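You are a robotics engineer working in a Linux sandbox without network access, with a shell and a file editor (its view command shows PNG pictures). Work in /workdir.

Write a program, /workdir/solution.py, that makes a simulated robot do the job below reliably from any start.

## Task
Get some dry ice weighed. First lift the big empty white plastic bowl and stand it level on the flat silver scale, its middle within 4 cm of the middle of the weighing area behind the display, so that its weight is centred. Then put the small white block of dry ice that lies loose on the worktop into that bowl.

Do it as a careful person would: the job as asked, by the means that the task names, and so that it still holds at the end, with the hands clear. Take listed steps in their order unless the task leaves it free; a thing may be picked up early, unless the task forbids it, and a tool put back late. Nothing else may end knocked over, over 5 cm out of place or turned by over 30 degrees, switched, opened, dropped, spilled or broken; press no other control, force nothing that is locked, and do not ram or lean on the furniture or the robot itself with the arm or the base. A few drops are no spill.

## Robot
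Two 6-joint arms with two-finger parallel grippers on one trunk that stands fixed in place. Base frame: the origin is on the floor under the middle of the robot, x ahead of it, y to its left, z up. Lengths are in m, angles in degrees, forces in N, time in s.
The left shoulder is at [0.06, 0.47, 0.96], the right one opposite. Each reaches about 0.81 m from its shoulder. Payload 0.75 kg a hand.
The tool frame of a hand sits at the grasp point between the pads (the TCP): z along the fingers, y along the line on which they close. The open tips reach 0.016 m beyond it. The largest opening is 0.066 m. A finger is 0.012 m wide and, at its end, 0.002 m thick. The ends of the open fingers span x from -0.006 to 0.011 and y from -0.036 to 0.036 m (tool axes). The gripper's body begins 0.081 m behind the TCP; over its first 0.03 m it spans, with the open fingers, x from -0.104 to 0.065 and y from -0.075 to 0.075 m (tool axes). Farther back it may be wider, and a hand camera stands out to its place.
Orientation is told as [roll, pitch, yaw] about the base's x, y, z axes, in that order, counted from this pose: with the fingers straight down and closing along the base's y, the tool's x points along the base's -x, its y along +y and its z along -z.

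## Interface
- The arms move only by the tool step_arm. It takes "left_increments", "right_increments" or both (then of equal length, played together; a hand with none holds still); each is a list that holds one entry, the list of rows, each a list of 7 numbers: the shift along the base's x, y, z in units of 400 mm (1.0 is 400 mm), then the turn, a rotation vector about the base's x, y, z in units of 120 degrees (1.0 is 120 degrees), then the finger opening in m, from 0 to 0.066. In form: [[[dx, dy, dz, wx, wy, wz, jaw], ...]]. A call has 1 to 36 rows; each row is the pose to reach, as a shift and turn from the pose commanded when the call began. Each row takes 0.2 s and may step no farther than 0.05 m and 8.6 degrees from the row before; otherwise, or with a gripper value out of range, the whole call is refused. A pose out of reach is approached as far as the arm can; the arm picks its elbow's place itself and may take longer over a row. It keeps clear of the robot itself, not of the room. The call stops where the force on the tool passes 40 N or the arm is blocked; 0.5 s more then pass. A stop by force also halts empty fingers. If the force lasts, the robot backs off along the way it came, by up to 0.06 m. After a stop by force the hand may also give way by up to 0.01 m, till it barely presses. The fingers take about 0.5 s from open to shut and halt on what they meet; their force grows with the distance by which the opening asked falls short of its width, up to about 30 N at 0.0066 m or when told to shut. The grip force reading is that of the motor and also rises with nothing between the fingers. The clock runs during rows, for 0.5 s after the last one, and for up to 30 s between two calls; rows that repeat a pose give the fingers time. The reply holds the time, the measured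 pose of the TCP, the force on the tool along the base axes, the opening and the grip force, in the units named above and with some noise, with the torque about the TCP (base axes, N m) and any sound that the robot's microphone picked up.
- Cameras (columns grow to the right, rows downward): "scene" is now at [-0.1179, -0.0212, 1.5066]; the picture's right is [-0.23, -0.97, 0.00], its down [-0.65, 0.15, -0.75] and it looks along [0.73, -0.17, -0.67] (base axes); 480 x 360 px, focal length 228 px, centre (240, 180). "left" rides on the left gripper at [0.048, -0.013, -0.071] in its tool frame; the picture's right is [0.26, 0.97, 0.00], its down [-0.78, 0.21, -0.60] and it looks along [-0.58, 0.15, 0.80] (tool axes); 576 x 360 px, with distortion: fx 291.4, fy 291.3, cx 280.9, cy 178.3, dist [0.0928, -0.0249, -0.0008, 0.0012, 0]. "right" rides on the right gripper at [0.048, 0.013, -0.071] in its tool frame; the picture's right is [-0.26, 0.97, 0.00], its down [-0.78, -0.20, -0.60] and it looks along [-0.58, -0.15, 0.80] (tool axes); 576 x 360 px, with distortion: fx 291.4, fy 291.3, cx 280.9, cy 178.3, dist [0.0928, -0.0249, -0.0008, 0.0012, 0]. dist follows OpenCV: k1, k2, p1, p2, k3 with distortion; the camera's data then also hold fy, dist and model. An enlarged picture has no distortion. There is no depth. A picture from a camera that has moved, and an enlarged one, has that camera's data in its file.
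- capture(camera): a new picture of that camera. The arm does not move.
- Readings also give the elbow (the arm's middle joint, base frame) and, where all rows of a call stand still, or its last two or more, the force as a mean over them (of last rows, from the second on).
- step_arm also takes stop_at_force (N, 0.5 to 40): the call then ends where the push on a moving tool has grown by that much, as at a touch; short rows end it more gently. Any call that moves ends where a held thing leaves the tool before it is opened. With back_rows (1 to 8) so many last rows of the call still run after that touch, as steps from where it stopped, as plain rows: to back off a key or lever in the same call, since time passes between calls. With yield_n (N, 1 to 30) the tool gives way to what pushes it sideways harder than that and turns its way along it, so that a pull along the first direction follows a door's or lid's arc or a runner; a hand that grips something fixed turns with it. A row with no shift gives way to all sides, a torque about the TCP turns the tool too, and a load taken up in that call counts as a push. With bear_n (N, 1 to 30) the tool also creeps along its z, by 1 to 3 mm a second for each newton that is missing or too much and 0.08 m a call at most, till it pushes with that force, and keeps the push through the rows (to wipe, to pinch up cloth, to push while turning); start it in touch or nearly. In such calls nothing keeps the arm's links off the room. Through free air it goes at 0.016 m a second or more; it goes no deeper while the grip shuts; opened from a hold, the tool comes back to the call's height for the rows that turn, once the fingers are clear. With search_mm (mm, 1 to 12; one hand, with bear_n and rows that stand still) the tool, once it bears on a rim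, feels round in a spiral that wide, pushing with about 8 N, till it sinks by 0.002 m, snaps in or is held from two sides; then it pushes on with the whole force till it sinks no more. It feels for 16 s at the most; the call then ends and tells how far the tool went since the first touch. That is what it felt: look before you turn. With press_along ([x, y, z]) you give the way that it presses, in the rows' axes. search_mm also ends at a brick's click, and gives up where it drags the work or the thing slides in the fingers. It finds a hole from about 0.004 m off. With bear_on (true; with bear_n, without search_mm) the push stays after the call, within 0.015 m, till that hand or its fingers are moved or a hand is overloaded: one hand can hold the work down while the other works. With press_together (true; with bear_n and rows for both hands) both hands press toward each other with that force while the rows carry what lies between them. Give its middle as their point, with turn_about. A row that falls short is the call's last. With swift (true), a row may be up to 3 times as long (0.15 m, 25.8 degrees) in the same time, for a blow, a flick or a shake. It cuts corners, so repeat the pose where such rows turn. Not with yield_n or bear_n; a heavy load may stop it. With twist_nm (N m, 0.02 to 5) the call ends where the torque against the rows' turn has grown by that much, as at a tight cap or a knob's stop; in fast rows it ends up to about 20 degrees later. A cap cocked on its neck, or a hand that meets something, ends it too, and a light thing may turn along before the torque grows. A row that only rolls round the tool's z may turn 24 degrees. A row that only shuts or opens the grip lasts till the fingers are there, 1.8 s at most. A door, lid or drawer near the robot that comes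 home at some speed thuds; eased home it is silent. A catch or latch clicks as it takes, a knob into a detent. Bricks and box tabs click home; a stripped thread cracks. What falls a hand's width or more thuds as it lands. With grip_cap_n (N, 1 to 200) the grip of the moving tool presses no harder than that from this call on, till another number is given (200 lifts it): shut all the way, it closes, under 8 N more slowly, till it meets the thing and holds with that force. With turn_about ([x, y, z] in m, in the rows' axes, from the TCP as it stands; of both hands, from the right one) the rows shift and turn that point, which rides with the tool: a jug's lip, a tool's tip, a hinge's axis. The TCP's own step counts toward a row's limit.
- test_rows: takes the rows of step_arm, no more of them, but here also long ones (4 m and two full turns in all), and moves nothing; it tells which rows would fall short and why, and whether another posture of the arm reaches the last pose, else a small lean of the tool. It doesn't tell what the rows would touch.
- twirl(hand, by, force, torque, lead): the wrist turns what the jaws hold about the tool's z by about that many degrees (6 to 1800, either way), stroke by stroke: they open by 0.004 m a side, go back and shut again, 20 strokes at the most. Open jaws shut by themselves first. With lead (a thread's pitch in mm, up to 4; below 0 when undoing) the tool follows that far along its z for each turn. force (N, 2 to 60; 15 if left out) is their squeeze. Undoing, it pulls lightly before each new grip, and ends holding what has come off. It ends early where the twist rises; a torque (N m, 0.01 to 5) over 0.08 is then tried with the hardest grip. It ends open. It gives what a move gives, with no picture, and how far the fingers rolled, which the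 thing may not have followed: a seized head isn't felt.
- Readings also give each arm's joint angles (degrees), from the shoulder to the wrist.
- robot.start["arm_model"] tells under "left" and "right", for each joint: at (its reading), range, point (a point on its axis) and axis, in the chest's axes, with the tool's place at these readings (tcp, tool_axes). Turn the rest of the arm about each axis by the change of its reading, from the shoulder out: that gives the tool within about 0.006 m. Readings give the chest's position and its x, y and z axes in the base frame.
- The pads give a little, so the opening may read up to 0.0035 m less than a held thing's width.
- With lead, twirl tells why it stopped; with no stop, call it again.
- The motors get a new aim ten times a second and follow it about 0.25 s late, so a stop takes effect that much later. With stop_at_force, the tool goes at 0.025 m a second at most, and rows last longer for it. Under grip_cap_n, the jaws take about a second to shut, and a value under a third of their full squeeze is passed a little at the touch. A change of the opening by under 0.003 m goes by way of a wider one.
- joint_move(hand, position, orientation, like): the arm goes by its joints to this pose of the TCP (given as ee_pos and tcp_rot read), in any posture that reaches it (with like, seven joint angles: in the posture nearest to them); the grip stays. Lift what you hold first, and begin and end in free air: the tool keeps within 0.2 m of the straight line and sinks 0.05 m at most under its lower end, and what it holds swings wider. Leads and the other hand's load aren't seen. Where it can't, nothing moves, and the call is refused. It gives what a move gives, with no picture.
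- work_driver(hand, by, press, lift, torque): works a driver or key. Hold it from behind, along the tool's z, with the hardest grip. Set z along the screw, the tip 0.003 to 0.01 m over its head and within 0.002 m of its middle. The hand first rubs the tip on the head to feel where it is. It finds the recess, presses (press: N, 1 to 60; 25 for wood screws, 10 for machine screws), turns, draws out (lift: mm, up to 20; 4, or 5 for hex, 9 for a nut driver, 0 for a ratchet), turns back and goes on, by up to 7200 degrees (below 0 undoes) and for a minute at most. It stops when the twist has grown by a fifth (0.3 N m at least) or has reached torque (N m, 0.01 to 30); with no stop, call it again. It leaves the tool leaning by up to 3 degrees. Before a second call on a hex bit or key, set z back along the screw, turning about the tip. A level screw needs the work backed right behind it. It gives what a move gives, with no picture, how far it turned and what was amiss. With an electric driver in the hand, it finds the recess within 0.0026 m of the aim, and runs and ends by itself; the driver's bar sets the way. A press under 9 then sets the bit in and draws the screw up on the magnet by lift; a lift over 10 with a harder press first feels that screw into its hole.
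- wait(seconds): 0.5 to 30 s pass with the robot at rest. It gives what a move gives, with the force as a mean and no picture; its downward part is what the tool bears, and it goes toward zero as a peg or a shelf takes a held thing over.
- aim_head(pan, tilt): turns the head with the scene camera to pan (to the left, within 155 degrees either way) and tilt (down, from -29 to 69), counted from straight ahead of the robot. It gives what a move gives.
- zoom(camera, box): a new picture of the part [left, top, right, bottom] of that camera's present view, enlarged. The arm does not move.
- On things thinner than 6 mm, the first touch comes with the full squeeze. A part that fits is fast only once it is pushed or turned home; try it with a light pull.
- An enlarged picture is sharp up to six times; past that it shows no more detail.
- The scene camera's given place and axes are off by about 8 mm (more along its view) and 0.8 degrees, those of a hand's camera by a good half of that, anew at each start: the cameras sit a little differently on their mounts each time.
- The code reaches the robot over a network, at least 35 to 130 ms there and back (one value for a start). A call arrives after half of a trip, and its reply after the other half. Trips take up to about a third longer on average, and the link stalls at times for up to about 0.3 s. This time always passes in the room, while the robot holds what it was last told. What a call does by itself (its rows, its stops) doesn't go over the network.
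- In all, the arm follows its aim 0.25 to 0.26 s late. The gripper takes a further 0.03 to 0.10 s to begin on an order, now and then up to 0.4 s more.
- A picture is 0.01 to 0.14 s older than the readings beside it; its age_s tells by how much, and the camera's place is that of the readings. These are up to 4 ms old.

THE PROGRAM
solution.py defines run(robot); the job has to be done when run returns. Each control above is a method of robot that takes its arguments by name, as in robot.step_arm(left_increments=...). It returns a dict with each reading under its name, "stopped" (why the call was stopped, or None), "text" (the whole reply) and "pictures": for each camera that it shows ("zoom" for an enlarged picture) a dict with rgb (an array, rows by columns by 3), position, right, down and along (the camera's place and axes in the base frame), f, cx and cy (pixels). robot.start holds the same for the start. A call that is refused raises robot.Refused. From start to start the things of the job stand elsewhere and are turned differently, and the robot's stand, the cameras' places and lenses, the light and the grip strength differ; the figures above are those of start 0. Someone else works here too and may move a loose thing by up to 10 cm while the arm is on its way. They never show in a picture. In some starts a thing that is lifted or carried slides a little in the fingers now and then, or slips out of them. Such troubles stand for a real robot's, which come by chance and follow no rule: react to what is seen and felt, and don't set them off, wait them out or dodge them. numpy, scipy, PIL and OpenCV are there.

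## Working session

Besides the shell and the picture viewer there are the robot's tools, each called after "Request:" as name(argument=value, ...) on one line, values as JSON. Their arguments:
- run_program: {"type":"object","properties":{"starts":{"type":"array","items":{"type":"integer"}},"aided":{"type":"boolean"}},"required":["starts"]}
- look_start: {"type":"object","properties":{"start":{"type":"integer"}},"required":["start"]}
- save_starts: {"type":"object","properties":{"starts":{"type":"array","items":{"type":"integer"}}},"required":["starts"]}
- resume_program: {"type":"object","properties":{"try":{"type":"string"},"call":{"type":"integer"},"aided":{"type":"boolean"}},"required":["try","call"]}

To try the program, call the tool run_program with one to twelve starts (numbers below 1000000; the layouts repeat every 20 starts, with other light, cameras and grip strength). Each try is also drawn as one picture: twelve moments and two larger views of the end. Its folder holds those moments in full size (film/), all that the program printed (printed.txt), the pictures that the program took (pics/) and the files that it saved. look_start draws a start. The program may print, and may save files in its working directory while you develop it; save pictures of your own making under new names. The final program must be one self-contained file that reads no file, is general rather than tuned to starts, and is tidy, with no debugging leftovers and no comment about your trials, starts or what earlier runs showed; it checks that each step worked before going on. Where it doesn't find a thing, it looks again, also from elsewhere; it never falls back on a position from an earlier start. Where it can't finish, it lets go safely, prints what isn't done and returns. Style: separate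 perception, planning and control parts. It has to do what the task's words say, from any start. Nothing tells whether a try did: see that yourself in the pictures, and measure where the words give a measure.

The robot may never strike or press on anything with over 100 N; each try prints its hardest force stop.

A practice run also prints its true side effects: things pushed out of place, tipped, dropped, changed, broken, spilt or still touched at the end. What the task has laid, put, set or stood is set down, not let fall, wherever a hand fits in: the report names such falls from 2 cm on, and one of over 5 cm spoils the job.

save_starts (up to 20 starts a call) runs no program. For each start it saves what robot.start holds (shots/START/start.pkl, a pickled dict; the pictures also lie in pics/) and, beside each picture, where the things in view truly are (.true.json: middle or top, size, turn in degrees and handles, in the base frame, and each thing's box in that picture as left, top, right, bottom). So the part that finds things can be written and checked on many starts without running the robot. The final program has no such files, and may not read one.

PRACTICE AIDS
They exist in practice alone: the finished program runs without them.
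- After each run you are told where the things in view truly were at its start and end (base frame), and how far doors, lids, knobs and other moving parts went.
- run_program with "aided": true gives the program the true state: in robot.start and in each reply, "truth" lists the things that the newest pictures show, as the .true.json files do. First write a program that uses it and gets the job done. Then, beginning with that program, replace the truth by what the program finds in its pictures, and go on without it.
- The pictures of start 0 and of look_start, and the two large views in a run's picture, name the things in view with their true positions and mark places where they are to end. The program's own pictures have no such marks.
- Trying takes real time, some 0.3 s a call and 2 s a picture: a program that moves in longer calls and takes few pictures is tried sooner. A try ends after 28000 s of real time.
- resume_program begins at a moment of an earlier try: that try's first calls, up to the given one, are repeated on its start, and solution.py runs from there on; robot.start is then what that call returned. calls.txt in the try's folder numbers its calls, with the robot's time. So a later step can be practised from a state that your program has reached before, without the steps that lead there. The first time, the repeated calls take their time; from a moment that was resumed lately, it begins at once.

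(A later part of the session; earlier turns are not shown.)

```bash
cd /workdir; cat parts/20_perception.py
```

```text
# =============================================================================
# Perception
# =============================================================================

WORK_AREA = ((0.16, 0.80), (-0.62, 0.66))       # the x and y that the hands can serve
HEAD_TILT = 45
HEAD_PANS = (0, -25, 25)


class View:
    """One picture, freed of distortion, with its camera and maps of its tone."""

    def __init__(self, picture):
        self.camera = Pose(np.array(picture["position"], float),
                           np.column_stack([picture["right"], picture["down"], picture["along"]]))
        self.focal = np.array([picture["f"], picture.get("fy", picture["f"])])
        self.centre = np.array([picture["cx"], picture["cy"]]) - 0.5
        rgb = cv2.GaussianBlur(picture["rgb"].astype(np.float32), (0, 0), 0.7)
        filled = np.ones(rgb.shape[:2], np.float32)
        if picture.get("dist") is not None:
            lens = np.array([[self.focal[0], 0, self.centre[0]], [0, self.focal[1], self.centre[1]], [0, 0, 1]])
            rgb, filled = (cv2.undistort(image, lens, np.array(picture["dist"])) for image in (rgb, filled))
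        logs = np.log(rgb + 8)
        self.light = logs @ np.float32([0.3, 0.5, 0.2])
        self.warmth = logs @ np.float32([0.6, 0.4, -1.0])
        self.green = logs @ np.float32([-0.6, 1.0, -0.4])
        self.void = filled < 0.99
        self.dark = self.light < np.percentile(self.light, 85) - 1.0    # the robot is nearly black

    def depth(self, points):
        return (np.asarray(points) - self.camera.p) @ self.camera.z

    def project(self, points):
        local = self.camera.to_local(points)
        return self.centre + self.focal * local[..., :2] / np.maximum(local[..., 2:], 0.005)

    @staticmethod
    def sample(image, pixels, outside=np.nan):
        """The image's values at pixels that come as rows by columns by two."""
        return cv2.remap(image.astype(np.float32), np.clip(pixels, -9, 9999).astype(np.float32), None,
                         cv2.INTER_LINEAR, borderValue=outside)

    def covered_by(self, points, margin=0.004):
        """The mask of the pixels within the convex outline of these points."""
        mask = np.zeros(self.light.shape, np.uint8)
        pixels = np.clip(self.project(points), -9999, 9999).round().astype(np.int32)
        cv2.fillConvexPoly(mask, cv2.convexHull(pixels), 1)
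        reach = int(np.ceil(margin * self.focal[0] / max(self.depth(points).mean(), 0.05)))
        return cv2.dilate(mask, np.ones((2 * reach + 1,) * 2, np.uint8)) > 0

    def slid_to(self, pose, point, z):
        """The pose, slid along the line of sight until this point of it is at height z."""
        ray = point - self.camera.p
        return pose.shifted(ray * (z - point[2]) / ray[2])


def grid(area, cell):
    """Points of the floor plan over an area, as rows by columns by three."""
    x, y = np.meshgrid(*(np.arange(low, high + cell / 2, cell) for low, high in area), indexing="ij")
    return np.stack([x, y, np.zeros_like(x)], axis=-1)


def area_round(point, radius):
    return [(c - radius, c + radius) for c in point[:2]]


def circle(radius, height, count=48):
    angles = np.linspace(0, 2 * np.pi, count, endpoint=False)
    return np.column_stack([radius * np.cos(angles), radius * np.sin(angles), np.full(count, height)])


def rounded_rectangle(size, radius, height, count=48):
    ring = circle(radius, height, count) @ turn(UP, 180 / count).T
    return ring + np.sign(ring) * [size[0] / 2 - radius, size[1] / 2 - radius, 0]


def evenly_spaced(ring, count):
    """Points along a closed line, and the piece of it on which each one lies."""
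    closed = np.vstack([ring, ring[:1]])
    lengths = np.append(0, np.cumsum(np.linalg.norm(np.diff(closed, axis=0), axis=1)))
    at = (np.arange(count) + 0.5) / count * lengths[-1]
    return np.column_stack([np.interp(at, lengths, column) for column in closed.T]), np.searchsorted(lengths, at) - 1


@dataclass(frozen=True)
class Shape:
    """What a thing looks like, in its own frame."""
    parts: list             # the vertices of each of its convex parts
    inner: np.ndarray       # pairs of points, just inside and just outside of it
    outer: np.ndarray
    lightness: float        # how far it stands out by being lighter, and by being less yellow
    coolness: float
    reach: float            # how far off a first guess may be

    def vertices(self, pose):
        return pose.to_world(np.vstack(self.parts))


def block_shape(size):
    levels = ((0.0005, 0.001), (0.0005, size[2] - 0.002), (0.0035, size[2]))
    return Shape([np.vstack([rounded_rectangle(size - inset, 0.002, height, 8) for inset, height in levels])],
                 circle(0.005, 0.017, 16), circle(0.032, 0.010, 16), 2.0, 6.0, 0.008)


BOWL = Shape([np.vstack([circle(*ring) for ring in rings]) for rings in
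              ((BOWL_CREST, BOWL_SHOULDER, BOWL_SKIRT), (BOWL_FOOT, BOWL_KNEE, BOWL_INNER_EDGE))],
             circle(0.093, 0.068, 40), circle(0.114, 0.062, 40), 2.0, 6.0, 0.014)
SCALE = Shape([np.vstack([rounded_rectangle(SCALE_SIZE, 0.021, height) for height in (0.0035, SCALE_SIZE[2])])],
              evenly_spaced(rounded_rectangle(SCALE_SIZE - 0.026, 0.010, SCALE_SIZE[2]), 40)[0],
              evenly_spaced(rounded_rectangle(SCALE_SIZE + 0.030, 0.030, 0.010), 40)[0], -1.5, 8.0, 0.014)
ICE = block_shape(ICE_SIZE)
ICE_ON_END = block_shape(ICE_SIZE[::-1])
ICE_IN_BOWL = replace(ICE, lightness=4.0, coolness=0.0)


@dataclass
class Sighting:
    pose: Pose
    seen: float = 0.0       # the share of the outline that is in view
    support: float = 0.0    # the share of that along which the picture has an edge

    def holds(self, seen, support):
        return self.seen >= seen and self.support >= support


class Matcher:
    """Finds one shape in one view, by the step in tone along its outline."""

    def __init__(self, view, shape, hidden=False):
        self.view, self.shape = view, shape
        tone = np.where(view.void | hidden, np.nan, shape.lightness * view.light - shape.coolness * view.warmth)
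        self.inside = np.where(view.dark, np.nan, tone)
        self.outside = tone if shape.lightness > 0 else self.inside

    def _steps(self, inner, outer):
        return self.view.sample(self.inside, inner) - self.view.sample(self.outside, outer)

    def scan(self, area, z, cell, count, yaws=(0,)):
        """The level poses in an area at which the shape stands out most all round."""
        places = grid(area, cell) + z * UP
        scores = []
        for yaw in yaws:
            steps = np.tanh(self._steps(*(self.view.project(places.reshape(-1, 1, 3) + probes @ turn(UP, yaw).T)
                                          for probes in (self.shape.inner, self.shape.outer))))
            score = np.nan_to_num(steps).mean(axis=1) / np.sqrt(np.isfinite(steps).mean(axis=1) + 0.1)
            scores.append(score.reshape(places.shape[:2]))
        score, which = np.max(scores, axis=0), np.argmax(scores, axis=0)
        peaks = np.argwhere((score == ndimage.maximum_filter(score, int(0.04 / cell) | 1)) & (score > 0.1))
        peaks = sorted(map(tuple, peaks), key=lambda peak: -score[peak])[:count]
        return [standing(*places[peak], yaws[which[peak]]) for peak in peaks]

    def outline(self, pose):
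        """Points of the thing on its outline, with the outward directions in the picture."""
        project = self.view.project
        parts = [pose.to_world(vertices) for vertices in self.shape.parts]
        rings = [part[cv2.convexHull(project(part).astype(np.float32), returnPoints=False)[:, 0]] for part in parts]
        found = []
        for ring in rings:
            points, piece = evenly_spaced(ring, 100)
            tangents = (np.roll(project(ring), -1, axis=0) - project(ring))[piece]
            normals = tangents[:, ::-1] * [1, -1] / np.linalg.norm(tangents, axis=1, keepdims=True)
            others = [project(other).astype(np.float32) for other in rings if other is not ring]
            free = [all(cv2.pointPolygonTest(other, pixel, False) < 0 for other in others)
                    for pixel in project(points).tolist()]
            found.append((points[free], normals[free]))
        return tuple(map(np.vstack, zip(*found)))

    def _edges(self, points, normals, reach):
        """Along each normal, the offset and the height of the likeliest step; and a pixel's size there."""
        pixel = np.maximum(self.view.depth(points), 0.02)[:, None] / self.view.focal[0]
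        offsets = np.linspace(-reach, reach, 25)
        half_width = np.maximum(max(reach / 5, 0.0008) / pixel, 1.3)
        steps = self._steps(*(self.view.project(points)[:, None] + (offsets / pixel + side * half_width)[..., None]
                              * normals[:, None] for side in (-1, 1)))
        seen = np.isfinite(steps[:, offsets <= 0]).mean(axis=1) > 0.9
        steps = np.clip(np.nan_to_num(steps), 0, None)
        best = np.argmax(np.sqrt(steps) * (1 - 0.3 * (offsets / reach) ** 2), axis=1)
        return offsets[best], np.where(seen, steps[np.arange(len(best)), best], np.nan), pixel[:, 0]

    def fit(self, pose, freedom, pivot=(0, 0, 0)):
        """Move the shape from a first guess until its outline lies on the picture's edges.

        freedom tells how far it is likely to be off along, and turned about, x, y and z.
        """
        view, spread, moved = self.view, np.array(freedom) * np.repeat([1, np.pi / 180], 3), np.zeros(6)
        for reach in self.shape.reach * np.array([1, 1, 0.7, 0.5, 0.35, 0.3, 0.3]):
            centre = pose.to_world(pivot)
            points, normals = self.outline(pose)
            offsets, heights, _ = self._edges(points, normals, reach)
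            aside = ((view.project(points) - view.centre) / view.focal * normals).sum(axis=1)
            outward = np.column_stack([normals, -aside]) @ view.camera.R.T
            slopes = np.hstack([outward, np.cross(points - centre, outward)]) * spread
            trust, step = np.clip(np.nan_to_num(heights), 0, 1) / 0.003 ** 2, np.zeros(6)
            for softness in (1.0, 0.5, 0.3, 0.2):
                weighted = slopes.T * trust / (1 + ((offsets - slopes @ step) / (softness * reach)) ** 2)
                step = np.linalg.solve(weighted @ slopes + np.eye(6), weighted @ offsets - moved)
            moved += step
            shift, spin = np.split(step * spread, 2)
            R = Rotation.from_rotvec(spin).as_matrix()
            pose = Pose(centre + shift + R @ (pose.p - centre), R @ pose.R)
        offsets, heights, pixel = self._edges(*self.outline(pose), 0.5 * self.shape.reach)
        on_edge = np.abs(offsets) < np.maximum(0.2 * self.shape.reach, 1.2 * pixel)
        seen = np.isfinite(heights)
        support = (on_edge * np.clip(np.nan_to_num(heights) / 0.4, 0, 1)).sum() / max(seen.sum(), 1)
        return Sighting(pose, float(seen.mean()), float(support))


def best_of(sightings):
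    return max(sightings, key=lambda s: s.support * np.sqrt(s.seen), default=Sighting(None))


def match_bowl(view, near, radius, freedom, hidden=False, tilts=(), pivot=(0, 0, 0)):
    matcher = Matcher(view, BOWL, hidden)
    places = [near] + matcher.scan(area_round(near.p, radius), near.p[2], 0.006, 2)
    turns = [np.eye(3)] + [turn(heading_vector(heading), tilt) for tilt in tilts for heading in range(0, 360, 90)]
    return best_of([matcher.fit(Pose(place.p, R @ near.R), freedom, pivot) for place in places for R in turns])


def match_ice(view, near, radius, height_freedom, hidden=False, shapes=(ICE, ICE_ON_END)):
    hidden = hidden | ndimage.binary_dilation(view.dark, iterations=2)
    matchers = [Matcher(view, shape, hidden) for shape in shapes]
    places = [near] + matchers[0].scan(area_round(near.p, radius), near.p[2], 0.004, 4)
    sightings = [(matcher.shape, matcher.fit(standing(*place.p, yaw), (0.03, 0.03, height_freedom, 0, 0, 40)))
                 for matcher in matchers for place in places for yaw in range(0, 180, 30)]
    return best_of([sighting for shape, sighting in sightings if has_plain_top(view, shape, sighting.pose)])


def has_plain_top(view, shape, pose):
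    """Unlike glints in glass, the block's top is of one even tone."""
    top = np.vstack([shape.parts[0][-8:] * [share, share, 1] for share in (0.2, 0.45, 0.7)])
    light = view.sample(view.light, view.project(pose.to_world(top))[None], 0.0)
    return np.subtract(*np.percentile(light, [85, 15])) < 0.2


def is_whiter_than_round_it(view, ice):
    """The block is less yellow than the worktop, or else much lighter than what it lies on."""
    inner, outer = (view.project(ice.to_world(probes))[None] for probes in (ICE.inner, ICE.outer))
    warmer, lighter = (view.sample(tone, inner) - view.sample(tone, outer) for tone in (view.warmth, view.light))
    return np.mean((warmer < -0.06) | (lighter > 0.35)) > 0.55


def with_display_behind(view, scale):
    """The scale's pose, turned so that its green display lies toward its -x."""
    display = grid(((-0.098, -0.068), (-0.04, 0.04)), 0.004) + SCALE_SIZE[2] * UP
    turned = Pose(scale.p, turn(UP, 180) @ scale.R)
    return max((scale, turned), key=lambda pose: np.percentile(
        view.sample(view.green, view.project(pose.to_world(display)), -1.0), 90))


def support_height(scale, point):
    on_scale = scale is not None and (np.abs(scale.to_local(point)[:2]) < SCALE_SIZE[:2] / 2).all()
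    return WORKTOP_Z + on_scale * SCALE_SIZE[2]


class Clutter:
    """A floor plan of where other things stand on the worktop, or hide it."""
    CELL = 0.005

    def __init__(self, view):
        self.places = grid(WORK_AREA, self.CELL) + WORKTOP_Z * UP
        self.taken = np.zeros(self.places.shape[:2], bool)
        self.room = np.ones(self.taken.shape)
        profile = np.nanmedian(view.sample(view.light + 2 * view.warmth, view.project(self.places[:50])), axis=1)
        self.front_edge = self.places[np.nanargmax(profile[3:] - profile[:-3]), 0, 0] + 0.03

    def update(self, view, hidden):
        """Take in an overview. Behind the job's own things, what was seen before stays."""
        pixels = view.project(self.places)
        warmth, green, light = (view.sample(tone, pixels, 0.0) for tone in (view.warmth, view.green, view.light))
        seen = (view.sample(hidden, pixels, 1.0) == 0) & (self.places[..., 0] > self.front_edge + 0.03)
        near = seen & (self.places[..., 0] < self.front_edge + 0.25)
        coloured = (np.abs(warmth - np.median(warmth[near])) > 0.10) | (np.abs(green - np.median(green[near])) > 0.06)
        # Clear glass shows only by its faint lines; a black line is a cord that lies flat.
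        lines = ndimage.black_tophat(light, 5)
        cord = ndimage.binary_dilation(lines > 0.5, iterations=5)
        glass = ndimage.binary_closing((lines > 0.07) & ~cord & ndimage.binary_erosion(seen, iterations=3),
                                       np.ones((7, 7)))
        solid = ndimage.binary_opening(seen & (coloured | glass), np.ones((3, 3)))
        # Only a thing's front is sure to show, so it is taken to reach 5 cm farther back.
        solid = ndimage.maximum_filter1d(solid, 11, axis=0, origin=5)
        self.taken = np.where(seen, solid, self.taken)
        self.room = ndimage.distance_transform_edt(~self.taken) * self.CELL

    def distance(self, points):
        cells = (np.asarray(points)[:, :2] - self.places[0, 0, :2]) / self.CELL
        return ndimage.map_coordinates(self.room, cells.T, order=1, mode="nearest") - self.CELL / 2


@dataclass
class Scene:
    """Where the things were last seen."""
    bowl: Pose = None
    scale: Pose = None
    ice: Pose = None
    ice_in_view: bool = False
    ice_in_bowl: bool = False
    clutter: Clutter = None

    def hidden_in(self, view, margin=0.004):
        return view.covered_by(BOWL.vertices(self.bowl), margin)


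class Eyes:
    """Takes the pictures and finds the job's things in them."""

    def __init__(self, robot):
        self.robot = robot
        self.overview = None

    def _capture(self, camera):
        return View(self.robot.capture(camera=camera)["pictures"][camera])

    def _close_up(self, point, half_width):
        view = self.overview
        half_size = np.array(view.light.shape[::-1]) / 2
        half = half_size * np.clip(half_width * view.focal[0] / view.depth(point) / half_size[0], 1 / 6, 1)
        middle = np.clip(view.project(point), half, 2 * half_size - half)
        box = [int(round(edge)) for edge in (*(middle - half), *(middle + half))]
        return View(self.robot.zoom(camera="scene", box=box)["pictures"]["zoom"])

    def survey(self, scene):
        """Bring the scene up to date by the head camera. Tells whether bowl and scale were found."""
        for pan in HEAD_PANS:
            self.robot.aim_head(pan=pan, tilt=HEAD_TILT)
            self.overview = self._capture("scene")
            view, bowl = self._find_bowl()
            scale = bowl and self._find_scale(bowl, scene.scale)
            if scale:
                break
        else:
            return False
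        scene.scale, scene.bowl = scale, self._at_rest(view, bowl, scale)
        scene.clutter = scene.clutter or Clutter(self.overview)
        ice = self._ice_in_bowl(view, bowl)
        scene.ice_in_bowl = ice is not None
        ice = ice or self._find_loose_ice(scene)
        scene.ice, scene.ice_in_view = ice or scene.ice, ice is not None
        things = [(BOWL, scene.bowl), (SCALE, scale)] + [(ICE, ice)] * scene.ice_in_view
        scene.clutter.update(self.overview, np.any([self.overview.covered_by(shape.vertices(pose), 0.005)
                                                    for shape, pose in things], axis=0))
        return True

    def _find_bowl(self):
        for guess in Matcher(self.overview, BOWL).scan(WORK_AREA, WORKTOP_Z + 0.01, 0.008, 3):
            view = self._close_up(guess.p + 0.04 * UP, 0.19)
            found = match_bowl(view, guess, 0.03, (0.03, 0.03, 0.03, 10, 10, 0), tilts=(12,))
            if found.holds(0.5, 0.65):
                return view, found.pose
        return None, None

    @staticmethod
    def _at_rest(view, bowl, scale):
        """A picture tells direction better than distance, so the bowl is slid onto what bears it."""
        rise = BOWL_FOOT[0] * np.linalg.norm(bowl.z[:2]) if angle_between(bowl.z, UP) > LEVEL else 0.0
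        middle = bowl.to_world([0, 0, 0.05])
        high = view.slid_to(bowl, middle, WORKTOP_Z + SCALE_SIZE[2] + 0.05)
        rest = view.slid_to(bowl, middle, (WORKTOP_Z + rise if rise else support_height(scale, high.p)) + 0.05)
        return rest if rise else standing(*rest.p)

    def _find_scale(self, bowl, last):
        matcher = Matcher(self.overview, SCALE, self.overview.covered_by(BOWL.vertices(bowl)))
        guesses = matcher.scan(WORK_AREA, WORKTOP_Z, 0.01, 3, range(0, 180, 12))
        for guess in [last] * (last is not None) + guesses:
            view = self._close_up(guess.p, 0.19)
            found = Matcher(view, SCALE, view.covered_by(BOWL.vertices(bowl))).fit(guess, (0.03, 0.03, 0.015, 0, 0, 20))
            if found.holds(0.2, 0.68):
                scale = view.slid_to(found.pose, found.pose.p + 0.015 * UP, WORKTOP_Z + 0.015)
                return scale if guess is last else with_display_behind(view, scale)
        return None

    @staticmethod
    def _ice_in_bowl(view, bowl):
        outside = ~view.covered_by(bowl.to_world(circle(*BOWL_INNER_EDGE)), 0)
        found = match_ice(view, bowl.shifted(BOWL_FLOOR * UP), 0.07, 0.004, outside, [ICE_IN_BOWL])
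        return found.pose if found.holds(0.4, 0.45) else None

    def _find_loose_ice(self, scene):
        area = ((scene.clutter.front_edge, WORK_AREA[0][1]), WORK_AREA[1])
        matcher = Matcher(self.overview, ICE, scene.hidden_in(self.overview))
        guesses = matcher.scan(area, WORKTOP_Z, 0.005, 12)
        guesses.sort(key=lambda guess: -self._plainness(guess))
        for guess in guesses[:4]:
            view = self._close_up(guess.p, 0.05)
            found = match_ice(view, guess, 0.02, 0.015, scene.hidden_in(view))
            if found.holds(0.6, 0.88) and is_whiter_than_round_it(view, found.pose):
                middle = found.pose.p + 0.01 * UP
                high = view.slid_to(found.pose, middle, WORKTOP_Z + SCALE_SIZE[2] + 0.01)
                return view.slid_to(found.pose, middle, support_height(scene.scale, high.p) + 0.01)
        return None

    def _plainness(self, guess):
        """How well the overview shows a white spot here, on a plain ground."""
        view = self.overview
        inner, outer = (view.project(guess.to_world(probes))[None] for probes in (ICE.inner, ICE.outer))
        tone = ICE.lightness * view.light - ICE.coolness * view.warmth
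        spot, ground = view.sample(tone, inner, 0.0).mean(), view.sample(tone, outer, 0.0)
        return min(spot - np.median(ground), 1.0) - np.mean(np.abs(ground - np.median(ground)))

    def held_bowl(self, expected):
        """The carried bowl as the head camera sees it; the hand's height stands in for its distance."""
        view = self._close_up(expected.p + 0.04 * UP, 0.2)
        pinch = (-RIM_PINCH[0], 0, RIM_PINCH[1])
        found = match_bowl(view, expected, 0.04, (0.03, 0.03, 0.03, 10, 10, 0), tilts=(12,))
        if found.holds(0.35, 0.6):
            return view.slid_to(found.pose, found.pose.to_world(pinch), expected.to_world(pinch)[2])
        return None

    def is_bowl_at(self, expected):
        view = self._close_up(expected.p + 0.04 * UP, 0.2)
        found = match_bowl(view, expected, 0.03, (0.03, 0.03, 0.015, 0, 0, 0))
        return found.holds(0.25, 0.6) and flat_distance(found.pose.p, expected.p) < 0.025

    def bowl_from_hand(self, name, expected, radius, pivot=(0, 0, 0), carried=None):
        """The bowl as this hand's readings place it. A carried block hides part of it."""
        view = self._capture(name)
        hidden = carried is not None and view.covered_by(ICE.vertices(carried), 0.008)
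        found = match_bowl(view, expected, radius, (0.03, 0.03, 0.005, 4, 4, 0), hidden, pivot=pivot)
        return found.pose if found.holds(0.18, 0.8) else None

    def ice_from_hand(self, name, expected, radius):
        """The block as this hand's readings place it, turned as nearly as can be as expected."""
        view = self._capture(name)
        found = match_ice(view, expected, radius, 0.008)
        if found.holds(0.6, 0.75) and is_whiter_than_round_it(view, found.pose):
            return Pose(found.pose.p, turn(UP, 180 * (found.pose.R[:, 0] @ expected.R[:, 0] < 0)) @ found.pose.R)
        return None
```

```bash
cd /workdir; cat parts/30_planning.py
```

```text
# =============================================================================
# Planning
# =============================================================================

RIM_LEAN = 29.0                 # the outer fingertip then props the bowl's wall
RIM_DEPTH = 0.024
RIM_OPENING = 0.052
RIM_STANDOFF = 0.085
BOWL_LIFT = 0.020               # over the scale's top
BOWL_CARRY_Z = WORKTOP_Z + SCALE_SIZE[2] + BOWL_LIFT
LANDING_TILT = 1.5              # far side first: that way the bowl can pivot in the grip
BOWL_STRIDE = 0.06
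ICE_STANDOFF = 0.09
TIP_GAP = 0.003
RELEASE_GAP = 0.014
CLUTTER_HEIGHT = 0.21
TRAVEL_Z = 1.13
SPARE_REACH = 0.018
ROOMY = 0.016                   # clearance that the errors of sight and readings don't use up


class ArmModel:
    """The reach and the wrist's limits of one arm."""

    def __init__(self, start, name):
        model = start["arm_model"][name]
        points = np.array(model["point"]) + start["chest position"]
        self.name = name
        self.side = 1 if name == "left" else -1
        self.shoulder = points[1]
        self.upper = np.linalg.norm(points[3] - points[1])
        self.fore = np.linalg.norm(points[5] - points[3])
        self.max_bend = model["range"][5][1]
        self.max_roll = model["range"][6][1]
        self.rest = Pose(np.array([0.21, 0.44 * self.side, 1.17]), FINGERS_DOWN)

    def posture(self, pose):
        """The spare reach, and the swivel, bend and roll of the wrist."""
        span = pose.p - WRIST_TO_TCP * pose.z - self.shoulder
        length = np.linalg.norm(span)
        cosine = (self.fore ** 2 + length ** 2 - self.upper ** 2) / (2 * self.fore * length)
        slope = angle_between(UP, span) + np.degrees(np.arccos(np.clip(cosine, -1, 1)))
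        m = (turn(UP, heading_of(span)) @ turn([0, 1, 0], slope)).T @ pose.R
        swivel, roll = np.degrees(np.arctan2([m[1, 2], m[2, 1]], [m[0, 2], -m[2, 0]]))
        return self.upper + self.fore - length, swivel, angle_between(UP, m[:, 2]), roll

    def spare(self, pose):
        """The reach left over at this pose; below zero if it can't be taken."""
        spare, swivel, bend, roll = self.posture(pose)
        usable = abs(swivel) < 90 and 12 < bend < self.max_bend - 4 and abs(roll) < self.max_roll - 20
        return spare if usable else -1.0

    def leaned_into_reach(self, pose):
        """The pose with its fingers pointing just as far outward as the reach asks."""
        axis = np.cross(pose.p - self.shoulder, UP)
        for lean in range(0, 50, 3):
            leaned = Pose(pose.p, turn(axis, lean) @ pose.R)
            if self.spare(leaned) >= SPARE_REACH:
                return leaned
        return pose

    def free_path(self, waypoints, step):
        """Poses through the waypoints in free air, where the hand may lean as it needs."""
        path = waypoints[:1]
        for waypoint in waypoints[1:]:
            path += self._unwound(path[-1], waypoint)
        return [self.leaned_into_reach(pose) for pose in poses_along(path, step, 15)[:-1]] + waypoints[-1:]

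    def high_road(self, start, end):
        """Up, over everything and down again."""
        corners = [Pose(np.array([*pose.p[:2], max(pose.p[2], TRAVEL_Z)]), pose.R) for pose in (start, end)]
        return self.free_path([start, *corners, end], 0.06)

    def _unwound(self, a, b):
        """Waypoints from a to b on which the wrist rolls the way that its stops allow."""
        roll = self.posture(self.leaned_into_reach(b))[3] - self.posture(self.leaned_into_reach(a))[3]
        if abs(roll) < 120:
            return [b]
        start = Pose(a.p, a.R @ turn(UP, roll / 2))
        end = Pose(b.p, b.R @ turn(UP, -roll / 2))
        return [start.toward(end, 0.5), b]


def hand_outline(opening):
    """Points on the hand's surface in its tool frame, without the fingertips."""
    def block(near, far, count):
        shares = np.array(list(itertools.product(*(np.linspace(0, 1, n) for n in count))))
        shares = shares[((shares == 0) | (shares == 1)).any(axis=1)]
        u, v, w = shares.T[:, :, None]
        x0, x1, y0, y1, z = ((1 - w) * np.array(near) + w * np.array(far)).T
        return np.column_stack([x0 + u[:, 0] * (x1 - x0), y0 + v[:, 0] * (y1 - y0), z])

    half = opening / 2
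    finger = np.vstack([
        block((-0.009, 0.012, half, half + 0.009, -0.002), (-0.02, 0.02, half, half + 0.028, -0.05), (3, 2, 5)),
        block((-0.02, 0.02, half, half + 0.028, -0.06), (-0.02, 0.022, half, half + 0.03, -0.074), (3, 3, 2))])
    rail = block((-0.025, 0.033, -0.075, 0.075, -0.078), (-0.025, 0.033, -0.075, 0.075, -0.11), (4, 10, 2))
    camera = block((0.044, 0.066, -0.026, 0.026, -0.067), (0.044, 0.066, -0.026, 0.026, -0.1), (2, 4, 2))
    bracket = block((-0.106, -0.06, -0.022, 0.022, -0.083), (-0.11, -0.06, -0.022, 0.022, -0.13), (4, 3, 3))
    wrist = block((-0.03, 0.03, -0.03, 0.03, -0.13), (-0.03, 0.03, -0.03, 0.03, -0.23), (3, 3, 4))
    return np.vstack([finger, finger * [1, -1, 1], rail, camera, bracket, wrist])


def distance_to_bowl(bowl, points):
    local = bowl.to_local(points)
    section = np.column_stack([np.hypot(local[:, 0], local[:, 1]), local[:, 2]])
    profile = np.array([BOWL_FOOT, BOWL_KNEE, BOWL_INNER_EDGE, BOWL_CREST, BOWL_SHOULDER, BOWL_SKIRT])
    distances = []
    for a, b in zip(profile, profile[1:]):
        share = np.clip((section - a) @ (b - a) / ((b - a) @ (b - a)), 0, 1)
        distances.append(np.linalg.norm(section - a - share[:, None] * (b - a), axis=1))
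    return np.min(distances, axis=0) - 0.002


def distance_to_scale(scale, points):
    beyond = np.abs(scale.to_local(points) - [0, 0, SCALE_SIZE[2] / 2]) - SCALE_SIZE / 2
    return np.linalg.norm(np.maximum(beyond, 0), axis=1) + np.minimum(beyond.max(axis=1), 0)


@dataclass
class Obstacles:
    """What a hand has to keep clear of."""
    clutter: Clutter
    scale: Pose
    bowl: Pose = None

    def clearance(self, poses, outline):
        points = np.vstack([pose.to_world(outline) for pose in poses])
        height = points[:, 2] - WORKTOP_Z
        distances = [height + 0.01, distance_to_scale(self.scale, points) + 0.005,
                     np.maximum(self.clutter.distance(points), height - CLUTTER_HEIGHT)]
        if self.bowl is not None:
            distances.append(distance_to_bowl(self.bowl, points))
        return float(np.min(distances))


def merit(spare, clearance):
    """Reach and room count up to a comfortable margin; a lack of either counts heavily."""
    return (min(spare, 0.04) + 4 * min(spare - SPARE_REACH, 0)
            + 2 * min(clearance, 0.03) + 4 * min(clearance - 0.012, 0))


def rim_grip(bowl, heading, side):
    """The hand's pose on the rim, from which the bowl's middle lies toward heading."""
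    along = heading_vector(heading)
    inward = unit(along - (along @ bowl.z) * bowl.z)
    sine, cosine = np.sin(np.radians(RIM_LEAN)), np.cos(np.radians(RIM_LEAN))
    z = inward * sine - bowl.z * cosine
    y = side * (inward * cosine + bowl.z * sine)
    pinch = bowl.p - RIM_PINCH[0] * inward + RIM_PINCH[1] * bowl.z
    return Pose(pinch + RIM_DEPTH * z, np.column_stack([np.cross(y, z), y, z]))


def bowl_goal(scale, clutter):
    """The middle of the weighing area, eased a little away from anything close."""
    middle = pan_middle(scale)
    shifts = [np.zeros(3)] + [0.01 * heading_vector(heading) for heading in range(0, 360, 30)]
    return middle + max(shifts, key=lambda shift: min(clutter.distance([middle + shift])[0], BOWL_RADIUS + 0.03)
                        - 0.3 * np.linalg.norm(shift))


def bowl_route(start, goal, clutter):
    """Stations for the bowl's middle: round the clutter, and always over the worktop."""
    start, goal = (np.array([*point[:2], BOWL_CARRY_Z]) for point in (start, goal))

    def stations(corners, stride):
        waypoints = [Pose(point, np.eye(3)) for point in (start, *corners, goal)]
        return np.array([pose.p for pose in poses_along(waypoints, stride, 90)])

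    def worth(corners):
        points = stations(corners, 0.01)
        room = np.minimum(clutter.distance(points) - BOWL_RADIUS, 0.035)
        footing = np.minimum(points[:, 0] - clutter.front_edge - BOWL_FOOT[0] - 0.015, 0)
        return 2 * room.mean() + room.min() + 3 * footing.min() - 0.001 * len(points)

    routes = [[]]
    if flat_distance(start, goal) > 0.08:
        for x, first, last in itertools.product(goal[0] - np.arange(0, 0.16, 0.015), (0.05, 0.25), (0.7, 0.9)):
            routes.append([np.array([x, start[1] + share * (goal[1] - start[1]), BOWL_CARRY_Z])
                           for share in (first, last)])
    return [start, *stations(max(routes, key=worth), BOWL_STRIDE)]


@dataclass
class BowlPlan:
    arm: ArmModel
    stations: list      # level poses of the carried bowl, x from the hand to its middle

    @property
    def heading(self):
        return heading_of(self.stations[0].R[:, 0])

    def grip(self, bowl):
        return rim_grip(bowl, self.heading, self.arm.side)


def plan_bowl(arms, scene, goal):
    """Choose the arm, the place on the rim and how the hand swings round on the way."""
    route = bowl_route(scene.bowl.p, goal, scene.clutter)
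    obstacles, outline = Obstacles(scene.clutter, scene.scale), hand_outline(RIM_OPENING)
    best, best_worth = None, -np.inf
    for arm, first, last in itertools.product(arms, range(-75, 76, 15), range(-90, 91, 15)):
        if abs(last - first) > 20 * (len(route) - 1):
            continue
        plan = BowlPlan(arm, [standing(*point, yaw) for point, yaw in zip(route, np.linspace(first, last, len(route)))])
        poses = [plan.grip(scene.bowl)] + [rim_grip(s, heading_of(s.R[:, 0]), arm.side) for s in plan.stations]
        poses += [pose.backed(RIM_STANDOFF) for pose in (poses[0], poses[-1])]
        spare = min(arm.spare(pose) for pose in poses)
        if spare < 0.005:
            continue
        worth = merit(spare, obstacles.clearance(poses, outline)) - 1e-4 * abs(first) - 1.5e-4 * abs(last - first)
        if worth > best_worth:
            best, best_worth = plan, worth
    return best


@dataclass
class IcePlan:
    arm: ArmModel
    quarter: int        # the fingers close across the block's width (even) or length (odd)
    pitch: float
    roll: float
    clearance: float = 0.0

    @property
    def width(self):
        return ICE_SIZE[0 if self.quarter % 2 else 1]

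    @property
    def opening(self):
        return min(self.width + 0.032, FULL_OPENING)

    def grip(self, ice):
        """The hand's pose on the block, with the fingertips just over what it lies on."""
        R = (ice.R @ turn(UP, 90 * self.quarter) @ turn([0, 1, 0], self.pitch)
             @ turn([1, 0, 0], self.roll) @ FINGERS_DOWN)
        tips = np.array([[x, y * self.opening / 2, TIP_REACH] for x in (-0.005, 0.009) for y in (-1, 1)])
        p = ice.p - R @ [0.001, 0.0, 0.006]
        p[2] = ice.p[2] + TIP_GAP - (tips @ R.T)[:, 2].min()
        return Pose(p, R)

    def lookout(self, ice):
        """The pose from which the hand's camera has the block well in its picture."""
        pose = self.grip(ice).backed(ICE_STANDOFF)
        return pose.shifted(0.022 * pose.R[:, 0])


def plan_ice_pick(arms, ice, obstacles):
    """Choose the arm and the lean of the hand that leave the most room."""
    best, best_worth = None, -np.inf
    for arm, quarter, pitch, roll in itertools.product(arms, range(4), range(-49, 50, 7), (0, -8, 8)):
        plan = IcePlan(arm, quarter, pitch, roll)
        grip = plan.grip(ice)
        poses = [grip.backed(distance) for distance in (0, 0.02, 0.045)] + [plan.lookout(ice)]
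        spare = min(arm.spare(pose) for pose in poses)
        if spare < 0.005:
            continue
        plan.clearance = obstacles.clearance(poses, hand_outline(plan.opening))
        worth = (merit(spare, plan.clearance) - 3e-4 * abs(pitch) - 2e-3 * abs(roll)
                 - 0.02 * (quarter % 2) - 4e-5 * abs(arm.posture(grip)[3]))
        if worth > best_worth:
            best, best_worth = plan, worth
    return best


def plan_ice_release(pick, ice, obstacles):
    """The hand's poses over the rim and on the bowl's floor, with the block nearly level."""
    arm, grip, bowl = pick.arm, pick.grip(ice), obstacles.bowl
    held = grip.inverse() @ ice
    upright = Pose(grip.p, turn_between(grip.z, -UP) @ grip.R)
    lean = angle_between(grip.z, -UP)
    outward = unit((bowl.p - arm.shoulder) * [1, 1, 0])
    outline = hand_outline(pick.width + RELEASE_GAP)
    corners = held.to_world([[x * ICE_SIZE[0] / 2, y * ICE_SIZE[1] / 2, 0] for x in (-1, 1) for y in (-1, 1)])
    best, best_worth = None, -np.inf
    for offset, yaw, share, extra in itertools.product((0.01, 0, -0.012, -0.025), range(-180, 180, 20),
                                                       (0, 0.35, 0.7), (0, 7, 14, 21)):
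        R = turn(np.cross(outward, UP), extra) @ turn(UP, yaw) @ grip.toward(upright, share).R
        p = bowl.p + offset * outward - R @ held.p
        p[2] = bowl.p[2] + BOWL_FLOOR - (corners @ R.T)[:, 2].min()
        release = Pose(p, R)
        spare = arm.spare(release)
        if spare < 0.005:
            continue
        over = arm.leaned_into_reach(release.shifted((BOWL_HEIGHT + 0.022) * UP))
        spare = min(spare, arm.spare(over) + 0.02, arm.spare(over.toward(release, 0.5)) + 0.01)
        clearance = obstacles.clearance([over.toward(release, s) for s in (0, 0.5, 0.8, 1)], outline)
        worth = (merit(spare, clearance) - 8e-4 * (share * lean + extra) - 0.25 * abs(offset)
                 - 1e-4 * abs(arm.posture(release)[3] - arm.posture(grip)[3]))
        if worth > best_worth:
            best, best_worth = (over, release), worth
    return best



def plan_ice_parking(pick, scene):
    """The hand's poses over and at the nearest place where the block is out of the bowl's way."""
    arm, ice, grip = pick.arm, scene.ice, pick.grip(scene.ice)
    goal = bowl_goal(scene.scale, scene.clutter)
    places = grid(area_round(ice.p, 0.26), 0.02).reshape(-1, 3) + WORKTOP_Z * UP
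    route = np.array(bowl_route(scene.bowl.p, goal, scene.clutter))
    free = ((np.linalg.norm(places[:, None, :2] - route[:, :2], axis=2).min(axis=1) > BOWL_RADIUS + 0.12)
            & (scene.clutter.distance(places) > 0.09) & (places[:, 0] > scene.clutter.front_edge + 0.08))
    obstacles, outline = Obstacles(scene.clutter, scene.scale, scene.bowl), hand_outline(FULL_OPENING)
    for place in sorted(places[free], key=lambda place: flat_distance(place, ice.p)):
        release = grip.shifted(place - ice.p)
        over = release.shifted(0.035 * UP)
        if min(arm.spare(release), arm.spare(over)) > SPARE_REACH and obstacles.clearance([over], outline) > ROOMY:
            return over, release
    return None


def low_road(arm, start, end, obstacles):
    """Carry the block low, so that it can't fall far, and rise only where something is in the way."""
    outline = np.vstack([hand_outline(ICE_SIZE[0]), circle(0.02, TIP_REACH + 0.004, 8)])
    needed = min(0.02, obstacles.clearance([start], outline), obstacles.clearance([end], outline)) - 0.002
    poses, heights, z = arm.free_path([start, Pose(np.append(end.p[:2], start.p[2]), end.R)], 0.03), [], start.p[2]
    for pose in poses:
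        while z < TRAVEL_Z and obstacles.clearance([pose.shifted((z - start.p[2]) * UP)], outline) < needed:
            z += 0.01
        heights.append(z)
    raised = [Pose(np.append(pose.p[:2], z), pose.R) for pose, z in zip([start] + poses, heights + [max(z, end.p[2])])]
    return arm.free_path([start, *raised, end], 0.03)


def plan_lookout(arms, spot, obstacles):
    """An arm and a high pose, well beside all clutter, from which its camera sees this spot."""
    outline = hand_outline(FULL_OPENING)
    best, best_worth = None, 0.0
    for arm, yaw, lean in itertools.product(arms, range(-180, 180, 30), (0, 15, 30)):
        R = turn(np.cross(spot - arm.shoulder, UP), lean) @ turn(UP, yaw) @ FINGERS_DOWN
        pose = Pose(spot + R @ [0.04, 0, -0.19], R)
        eye = pose.to_world([0.048, 0, -0.071])
        sight = distance_to_bowl(obstacles.bowl, np.linspace(spot + 0.01 * UP, eye, 40)).min()
        room = min(obstacles.clutter.distance(pose.to_world(outline)).min() - 0.06,
                   obstacles.clearance([pose], outline) - 0.025)
        worth = min(arm.spare(pose) - 0.01, room, 0.03) * min(sight, 0.04) * (sight > 0)
        if worth > best_worth:
            best, best_worth = (arm, pose), worth
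    return best


def hiding_places(scene):
    """Where the block may lie out of the head camera's sight."""
    beside = [scene.bowl.p * [1, 1, 0] + WORKTOP_Z * UP + 0.15 * heading_vector(heading) for heading in (40, 0, -50)]
    return [scene.ice.p] * (scene.ice is not None) + beside


def is_bowl_placed(scene):
    return flat_distance(scene.bowl.p, pan_middle(scene.scale)) < 0.028 and angle_between(scene.bowl.z, UP) < LEVEL


def is_ice_in_the_way(arms, scene):
    """Would the bowl pass over the block, or leave too little room to pick it up?"""
    goal = bowl_goal(scene.scale, scene.clutter)
    now, then = (plan_ice_pick(arms, scene.ice, Obstacles(scene.clutter, scene.scale, bowl))
                 for bowl in (scene.bowl, standing(*goal)))
    if now is None or now.clearance < 0:
        return False
    return flat_distance(goal, scene.ice.p) < BOWL_RADIUS + 0.02 or then.clearance < min(ROOMY, now.clearance - 0.003)
```

```bash
cd /workdir; cat parts/40_control.py parts/50_job.py
```

```text
# =============================================================================
# Control
# =============================================================================

ROW_SHIFT, ROW_TURN, MAX_ROWS = 0.4, 120.0, 36
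BRISK, CAREFUL, SLOW, CREEP = 0.035, 0.018, 0.008, 0.004    # m a row
SAG = 0.011                                                 # by which a rising arm trails its aim
EMPTY_WIDTH = 0.004


class Mishap(Exception):
    """A step didn't go as planned; the job looks again and goes on from what it sees."""


class Hand:
    """Moves one hand. Its soft joints trail the aim, so it corrects by the readings."""

    def __init__(self, robot, name):
        self.robot = robot
        self.name = name
        self.arm = ArmModel(robot.start, name)
        self._read(robot.start)
        self.aim = self.pose
        self.jaw = FULL_OPENING
        self.refuge = None      # while it holds a thing: a pose at which that could be let go

    def _read(self, reply):
        angles = Rotation.from_euler("xyz", reply[f"{self.name}_tcp_rot"], degrees=True)
        self.pose = Pose(np.array(reply[f"{self.name}_ee_pos"]), angles.as_matrix() @ FINGERS_DOWN)
        self.width = reply[f"{self.name}_width"]

    def _play(self, poses, **options):
        """Send the poses as rows. Only a stop that the options ask for is no mishap."""
        for first in range(0, len(poses), MAX_ROWS):
            batch = poses[first:first + MAX_ROWS]
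            rows = [[*map(float, (pose.p - self.aim.p) / ROW_SHIFT),
                     *map(float, self.aim.turn_to(pose) / ROW_TURN), self.jaw] for pose in batch]
            reply = self.robot.step_arm(**{f"{self.name}_increments": [rows]}, **options)
            self._read(reply)
            stop = reply["stopped"] or ("out of reach" if "out of reach" in reply["text"] else None)
            self.aim = self.pose if stop else batch[-1]
            if self.refuge is not None and self.width < EMPTY_WIDTH:
                self.refuge = None
                raise Mishap(f"the {self.name} hand lost its hold")
            if stop and options:
                return
            if stop:
                raise Mishap(f"the {self.name} arm stopped: {stop}")

    def go(self, waypoints, speed=BRISK, **options):
        """Aim through the waypoints, without correcting."""
        self._play(poses_along([self.aim, *waypoints], speed, 7.5), **options)

    def travel(self, target):
        self.go(self.arm.high_road(self.aim, target))

    def nudge(self, target, speed=CAREFUL, **options):
        """Move the aim by what the hand still lacks to be at the target."""
        self.go([Pose(self.aim.p + target.p - self.pose.p, target.R @ self.pose.R.T @ self.aim.R)], speed, **options)

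    def settle(self, target, tolerance=0.003, speed=CAREFUL, tries=4):
        """Nudge until the readings are at the target."""
        for _ in range(tries):
            self.nudge(target, speed)
            if np.linalg.norm(target.p - self.pose.p) < tolerance:
                break

    def set_jaw(self, opening):
        self.jaw = float(np.clip(opening, 0, FULL_OPENING))
        self._play([self.aim] * 3)

    def grasp(self, least, most):
        self.set_jaw(0)
        if not least < self.width < most:
            raise Mishap(f"the {self.name} hand shut to {self.width * 1000:.0f} mm, which is no good grip")
        self.refuge = self.pose

    def set_down(self, contact):
        """Lower what the hand holds until it stands; contact is where that should be."""
        self.refuge = contact
        self.settle(contact.shifted(0.012 * UP), 0.004)
        # Friction can pass for a light touch, so a stop too far up is tried again with more force.
        for force in (5, 11):
            self.nudge(contact.shifted(-0.035 * UP), CREEP, stop_at_force=force)
            if self.pose.p[2] < contact.p[2] + 0.007:
                break

    def release(self, opening):
        self.refuge = None
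        self.set_jaw(opening)

    def back_off(self, distance):
        """Draw the open fingers out along their length."""
        self.go(self.arm.free_path([self.aim] + [self.pose.backed(share * distance).shifted(SAG * UP)
                                                 for share in (0.35, 1)], 0.03), CAREFUL)

    def let_go(self):
        """After a mishap: set down what is held and get the fingers clear."""
        if self.refuge is not None:
            above = Pose(np.append(self.refuge.p[:2], max(self.aim.p[2], self.refuge.p[2])), self.refuge.R)
            self.go(self.arm.free_path([self.aim, above], 0.03), CAREFUL)
            self.set_down(self.refuge)
        if self.pose.p[2] < TRAVEL_Z - 0.08:
            self.release(max(self.jaw, self.width + 0.025))
            self.back_off(0.06)

    def park(self):
        self.jaw = FULL_OPENING if self.pose.p[2] > TRAVEL_Z - 0.12 else self.jaw
        if np.linalg.norm(self.aim.p - self.arm.rest.p) > 0.02:
            self.travel(self.arm.rest)


# =============================================================================
# The job
# =============================================================================

MAX_STEPS = 14
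STILL_THERE = 0.04      # how far the hand's and the head's view of an unmoved thing may differ


class Stuck(Exception):
    """The job can't be finished."""


class Job:
    def __init__(self, robot):
        self.robot = robot
        self.hands = {name: Hand(robot, name) for name in ("left", "right")}
        self.arms = [hand.arm for hand in self.hands.values()]
        self.eyes = Eyes(robot)
        self.scene = Scene()
        self.bowl_home = None

    def do(self):
        """Look, do the next step and look again, until the things are seen to be in place."""
        for _ in range(MAX_STEPS):
            try:
                self.clear_hands()
                if not self.eyes.survey(self.scene):
                    raise Stuck("the bowl or the scale can't be found")
                if is_bowl_placed(self.scene) and self.scene.ice_in_bowl:
                    return
                self.next_step()
            except (Mishap, self.robot.Refused) as mishap:
                print(f"Looking again, since {mishap}.")
        raise Stuck("too many steps went wrong")

    def clear_hands(self):
        for hand in self.hands.values():
            hand.let_go()
            hand.park()

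    def next_step(self):
        scene = self.scene
        if self.bowl_home is None:
            self.bowl_home = scene.bowl.p
        if not is_bowl_placed(scene):
            if scene.ice_in_view and not scene.ice_in_bowl and is_ice_in_the_way(self.arms, scene):
                self.move_ice(into_bowl=False)
            else:
                self.move_bowl(bowl_goal(scene.scale, scene.clutter))
            return
        if not scene.ice_in_view:
            self.search_for_ice()
        self.move_ice(into_bowl=True)

    def close_in(self, hand, grip_on, thing, look):
        """Bring the fingers round the thing, with one more look half-way."""
        hand.nudge(grip_on(thing).backed(0.045))
        thing = look(thing)
        if thing is None:
            raise Mishap("the thing in front of the fingers went out of sight")
        hand.settle(grip_on(thing), speed=SLOW, tries=3)
        return thing

    # ---- The bowl ----

    def move_bowl(self, goal):
        plan = plan_bowl(self.arms, self.scene, goal)
        if plan is None:
            raise Stuck("the bowl or its place is out of reach")
        hand = self.hands[plan.arm.name]
        held = self.take_bowl(hand, plan)
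        for station in plan.stations:
            held = self.carry_bowl_to(hand, held, station, 0.006 if station is plan.stations[-1] else 0.02)
        landing = Pose(goal, plan.stations[-1].R @ turn([0, 1, 0], LANDING_TILT))
        hand.set_down(hand.arm.leaned_into_reach(landing @ held.inverse()))
        hand.release(RIM_OPENING)
        hand.back_off(RIM_STANDOFF)

    def take_bowl(self, hand, plan):
        """Grip the rim. Returns the bowl's pose in the hand."""
        start = self.scene.bowl
        bowl = Pose(start.p, turn_between(UP, start.z) @ plan.stations[0].R)
        pinch = (-RIM_PINCH[0], 0, RIM_PINCH[1])
        hand.travel(plan.grip(bowl).backed(RIM_STANDOFF))
        seen = self.eyes.bowl_from_hand(hand.name, bowl, 0.05, pinch)
        if seen is None or flat_distance(seen.p, bowl.p) > STILL_THERE:
            raise Mishap("the bowl isn't where it was")
        hand.jaw = RIM_OPENING
        self.close_in(hand, plan.grip, seen, lambda near: self.eyes.bowl_from_hand(hand.name, near, 0.01, pinch))
        hand.grasp(0.006, 0.028)
        return hand.pose.inverse() @ bowl

    def carry_bowl_to(self, hand, held, station, tolerance):
        """Bring the bowl level to a station, by what the head camera sees of it in the hand."""
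        for _ in range(3):
            hand.settle(hand.arm.leaned_into_reach(station @ held.inverse()), 0.006, tries=2)
            hand.refuge = hand.pose.shifted(-BOWL_LIFT * UP)
            bowl = self.eyes.held_bowl(hand.pose @ held)
            if bowl is None:
                raise Mishap("the bowl isn't seen in the hand")
            held = hand.pose.inverse() @ bowl
            if (flat_distance(bowl.p, station.p) < tolerance and bowl.p[2] > station.p[2] - 0.008
                    and angle_between(bowl.z, UP) < LEVEL):
                break
        return held

    # ---- The dry ice ----

    def search_for_ice(self):
        """Look with a hand's camera where the head's can't see."""
        scene = self.scene
        for spot in hiding_places(scene):
            lookout = plan_lookout(self.arms, spot, Obstacles(scene.clutter, scene.scale, scene.bowl))
            if lookout is None:
                continue
            hand = self.hands[lookout[0].name]
            hand.travel(lookout[1])
            ice = self.eyes.ice_from_hand(hand.name, standing(*spot), 0.14)
            hand.park()
            if ice is not None:
                scene.ice = Pose(np.append(ice.p[:2], support_height(scene.scale, ice.p)), ice.R)
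                return
        raise Mishap("the dry ice isn't found")

    def move_ice(self, into_bowl):
        """Put the block into the bowl, or else down where the bowl will leave room round it."""
        scene = self.scene
        obstacles = Obstacles(scene.clutter, scene.scale, scene.bowl)
        plan = plan_ice_pick(self.arms, scene.ice, obstacles)
        if plan is None:
            raise Stuck("the dry ice is out of reach")
        if plan.clearance < 0.002 and flat_distance(scene.ice.p, scene.bowl.p) < BOWL_RADIUS + 0.06 and into_bowl:
            self.move_bowl(self.bowl_home)
            return
        hand, grip = self.hands[plan.arm.name], plan.grip(scene.ice)
        landing = plan_ice_release(plan, scene.ice, obstacles) if into_bowl else plan_ice_parking(plan, scene)
        if landing is None:
            raise Stuck("there is no place within reach to put the dry ice")
        over, release = landing

        # What is planned by the head camera lies off by this much in the hand's readings.
        seen = self.take_ice(hand, plan)
        offset = seen.p - scene.ice.p
        held = hand.pose.inverse() @ seen
        road = low_road(plan.arm, grip.backed(0.035), over, obstacles)
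        hand.go([pose.shifted(offset + SAG * UP) for pose in [grip.backed(0.035), *road]], CAREFUL)
        if into_bowl:
            offset = self.bowl_below(hand, offset, hand.pose @ held).p - scene.bowl.p
            hand.nudge(over.shifted(offset))
        scene.ice = release @ held
        hand.set_down(release.shifted(offset))
        hand.release(hand.width + RELEASE_GAP)
        hand.go(plan.arm.free_path([hand.aim, over.shifted(offset + 2 * SAG * UP)], 0.03), CAREFUL)

    def take_ice(self, hand, plan):
        """Grip the block. Returns its pose by the hand's readings."""
        ice = self.scene.ice
        hand.travel(plan.lookout(ice))
        seen = self.eyes.ice_from_hand(hand.name, ice, 0.12)
        if seen is None or flat_distance(seen.p, ice.p) > STILL_THERE:
            self.scene.ice = seen or ice
            raise Mishap("the dry ice isn't where it was")
        hand.jaw = plan.opening
        seen = self.close_in(hand, plan.grip, seen, lambda near: self.eyes.ice_from_hand(hand.name, near, 0.01))
        hand.grasp(0.013, 0.042)
        return seen

    def bowl_below(self, hand, offset, ice):
        """Make sure that the bowl still stands on the scale. Returns its pose by the hand's readings."""
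        expected = self.scene.bowl.shifted(offset)
        seen = self.eyes.bowl_from_hand(hand.name, expected, 0.04, carried=ice)
        if seen is not None and flat_distance(seen.p, expected.p) < STILL_THERE:
            return seen
        if self.eyes.is_bowl_at(self.scene.bowl):
            return expected
        raise Mishap("the bowl isn't where it was put")


def run(robot):
    job = Job(robot)
    try:
        job.do()
        print("Done: the bowl stands centred on the scale, with the dry ice in it.")
    except Stuck as stuck:
        with contextlib.suppress(Mishap, robot.Refused):
            job.clear_hands()
        placed = job.scene.bowl is not None and is_bowl_placed(job.scene)
        left = ["standing the bowl on the scale"] * (not placed) + ["putting the dry ice into the bowl"]
        print(f"Not done, since {stuck}: {', '.join(left)}.")
```

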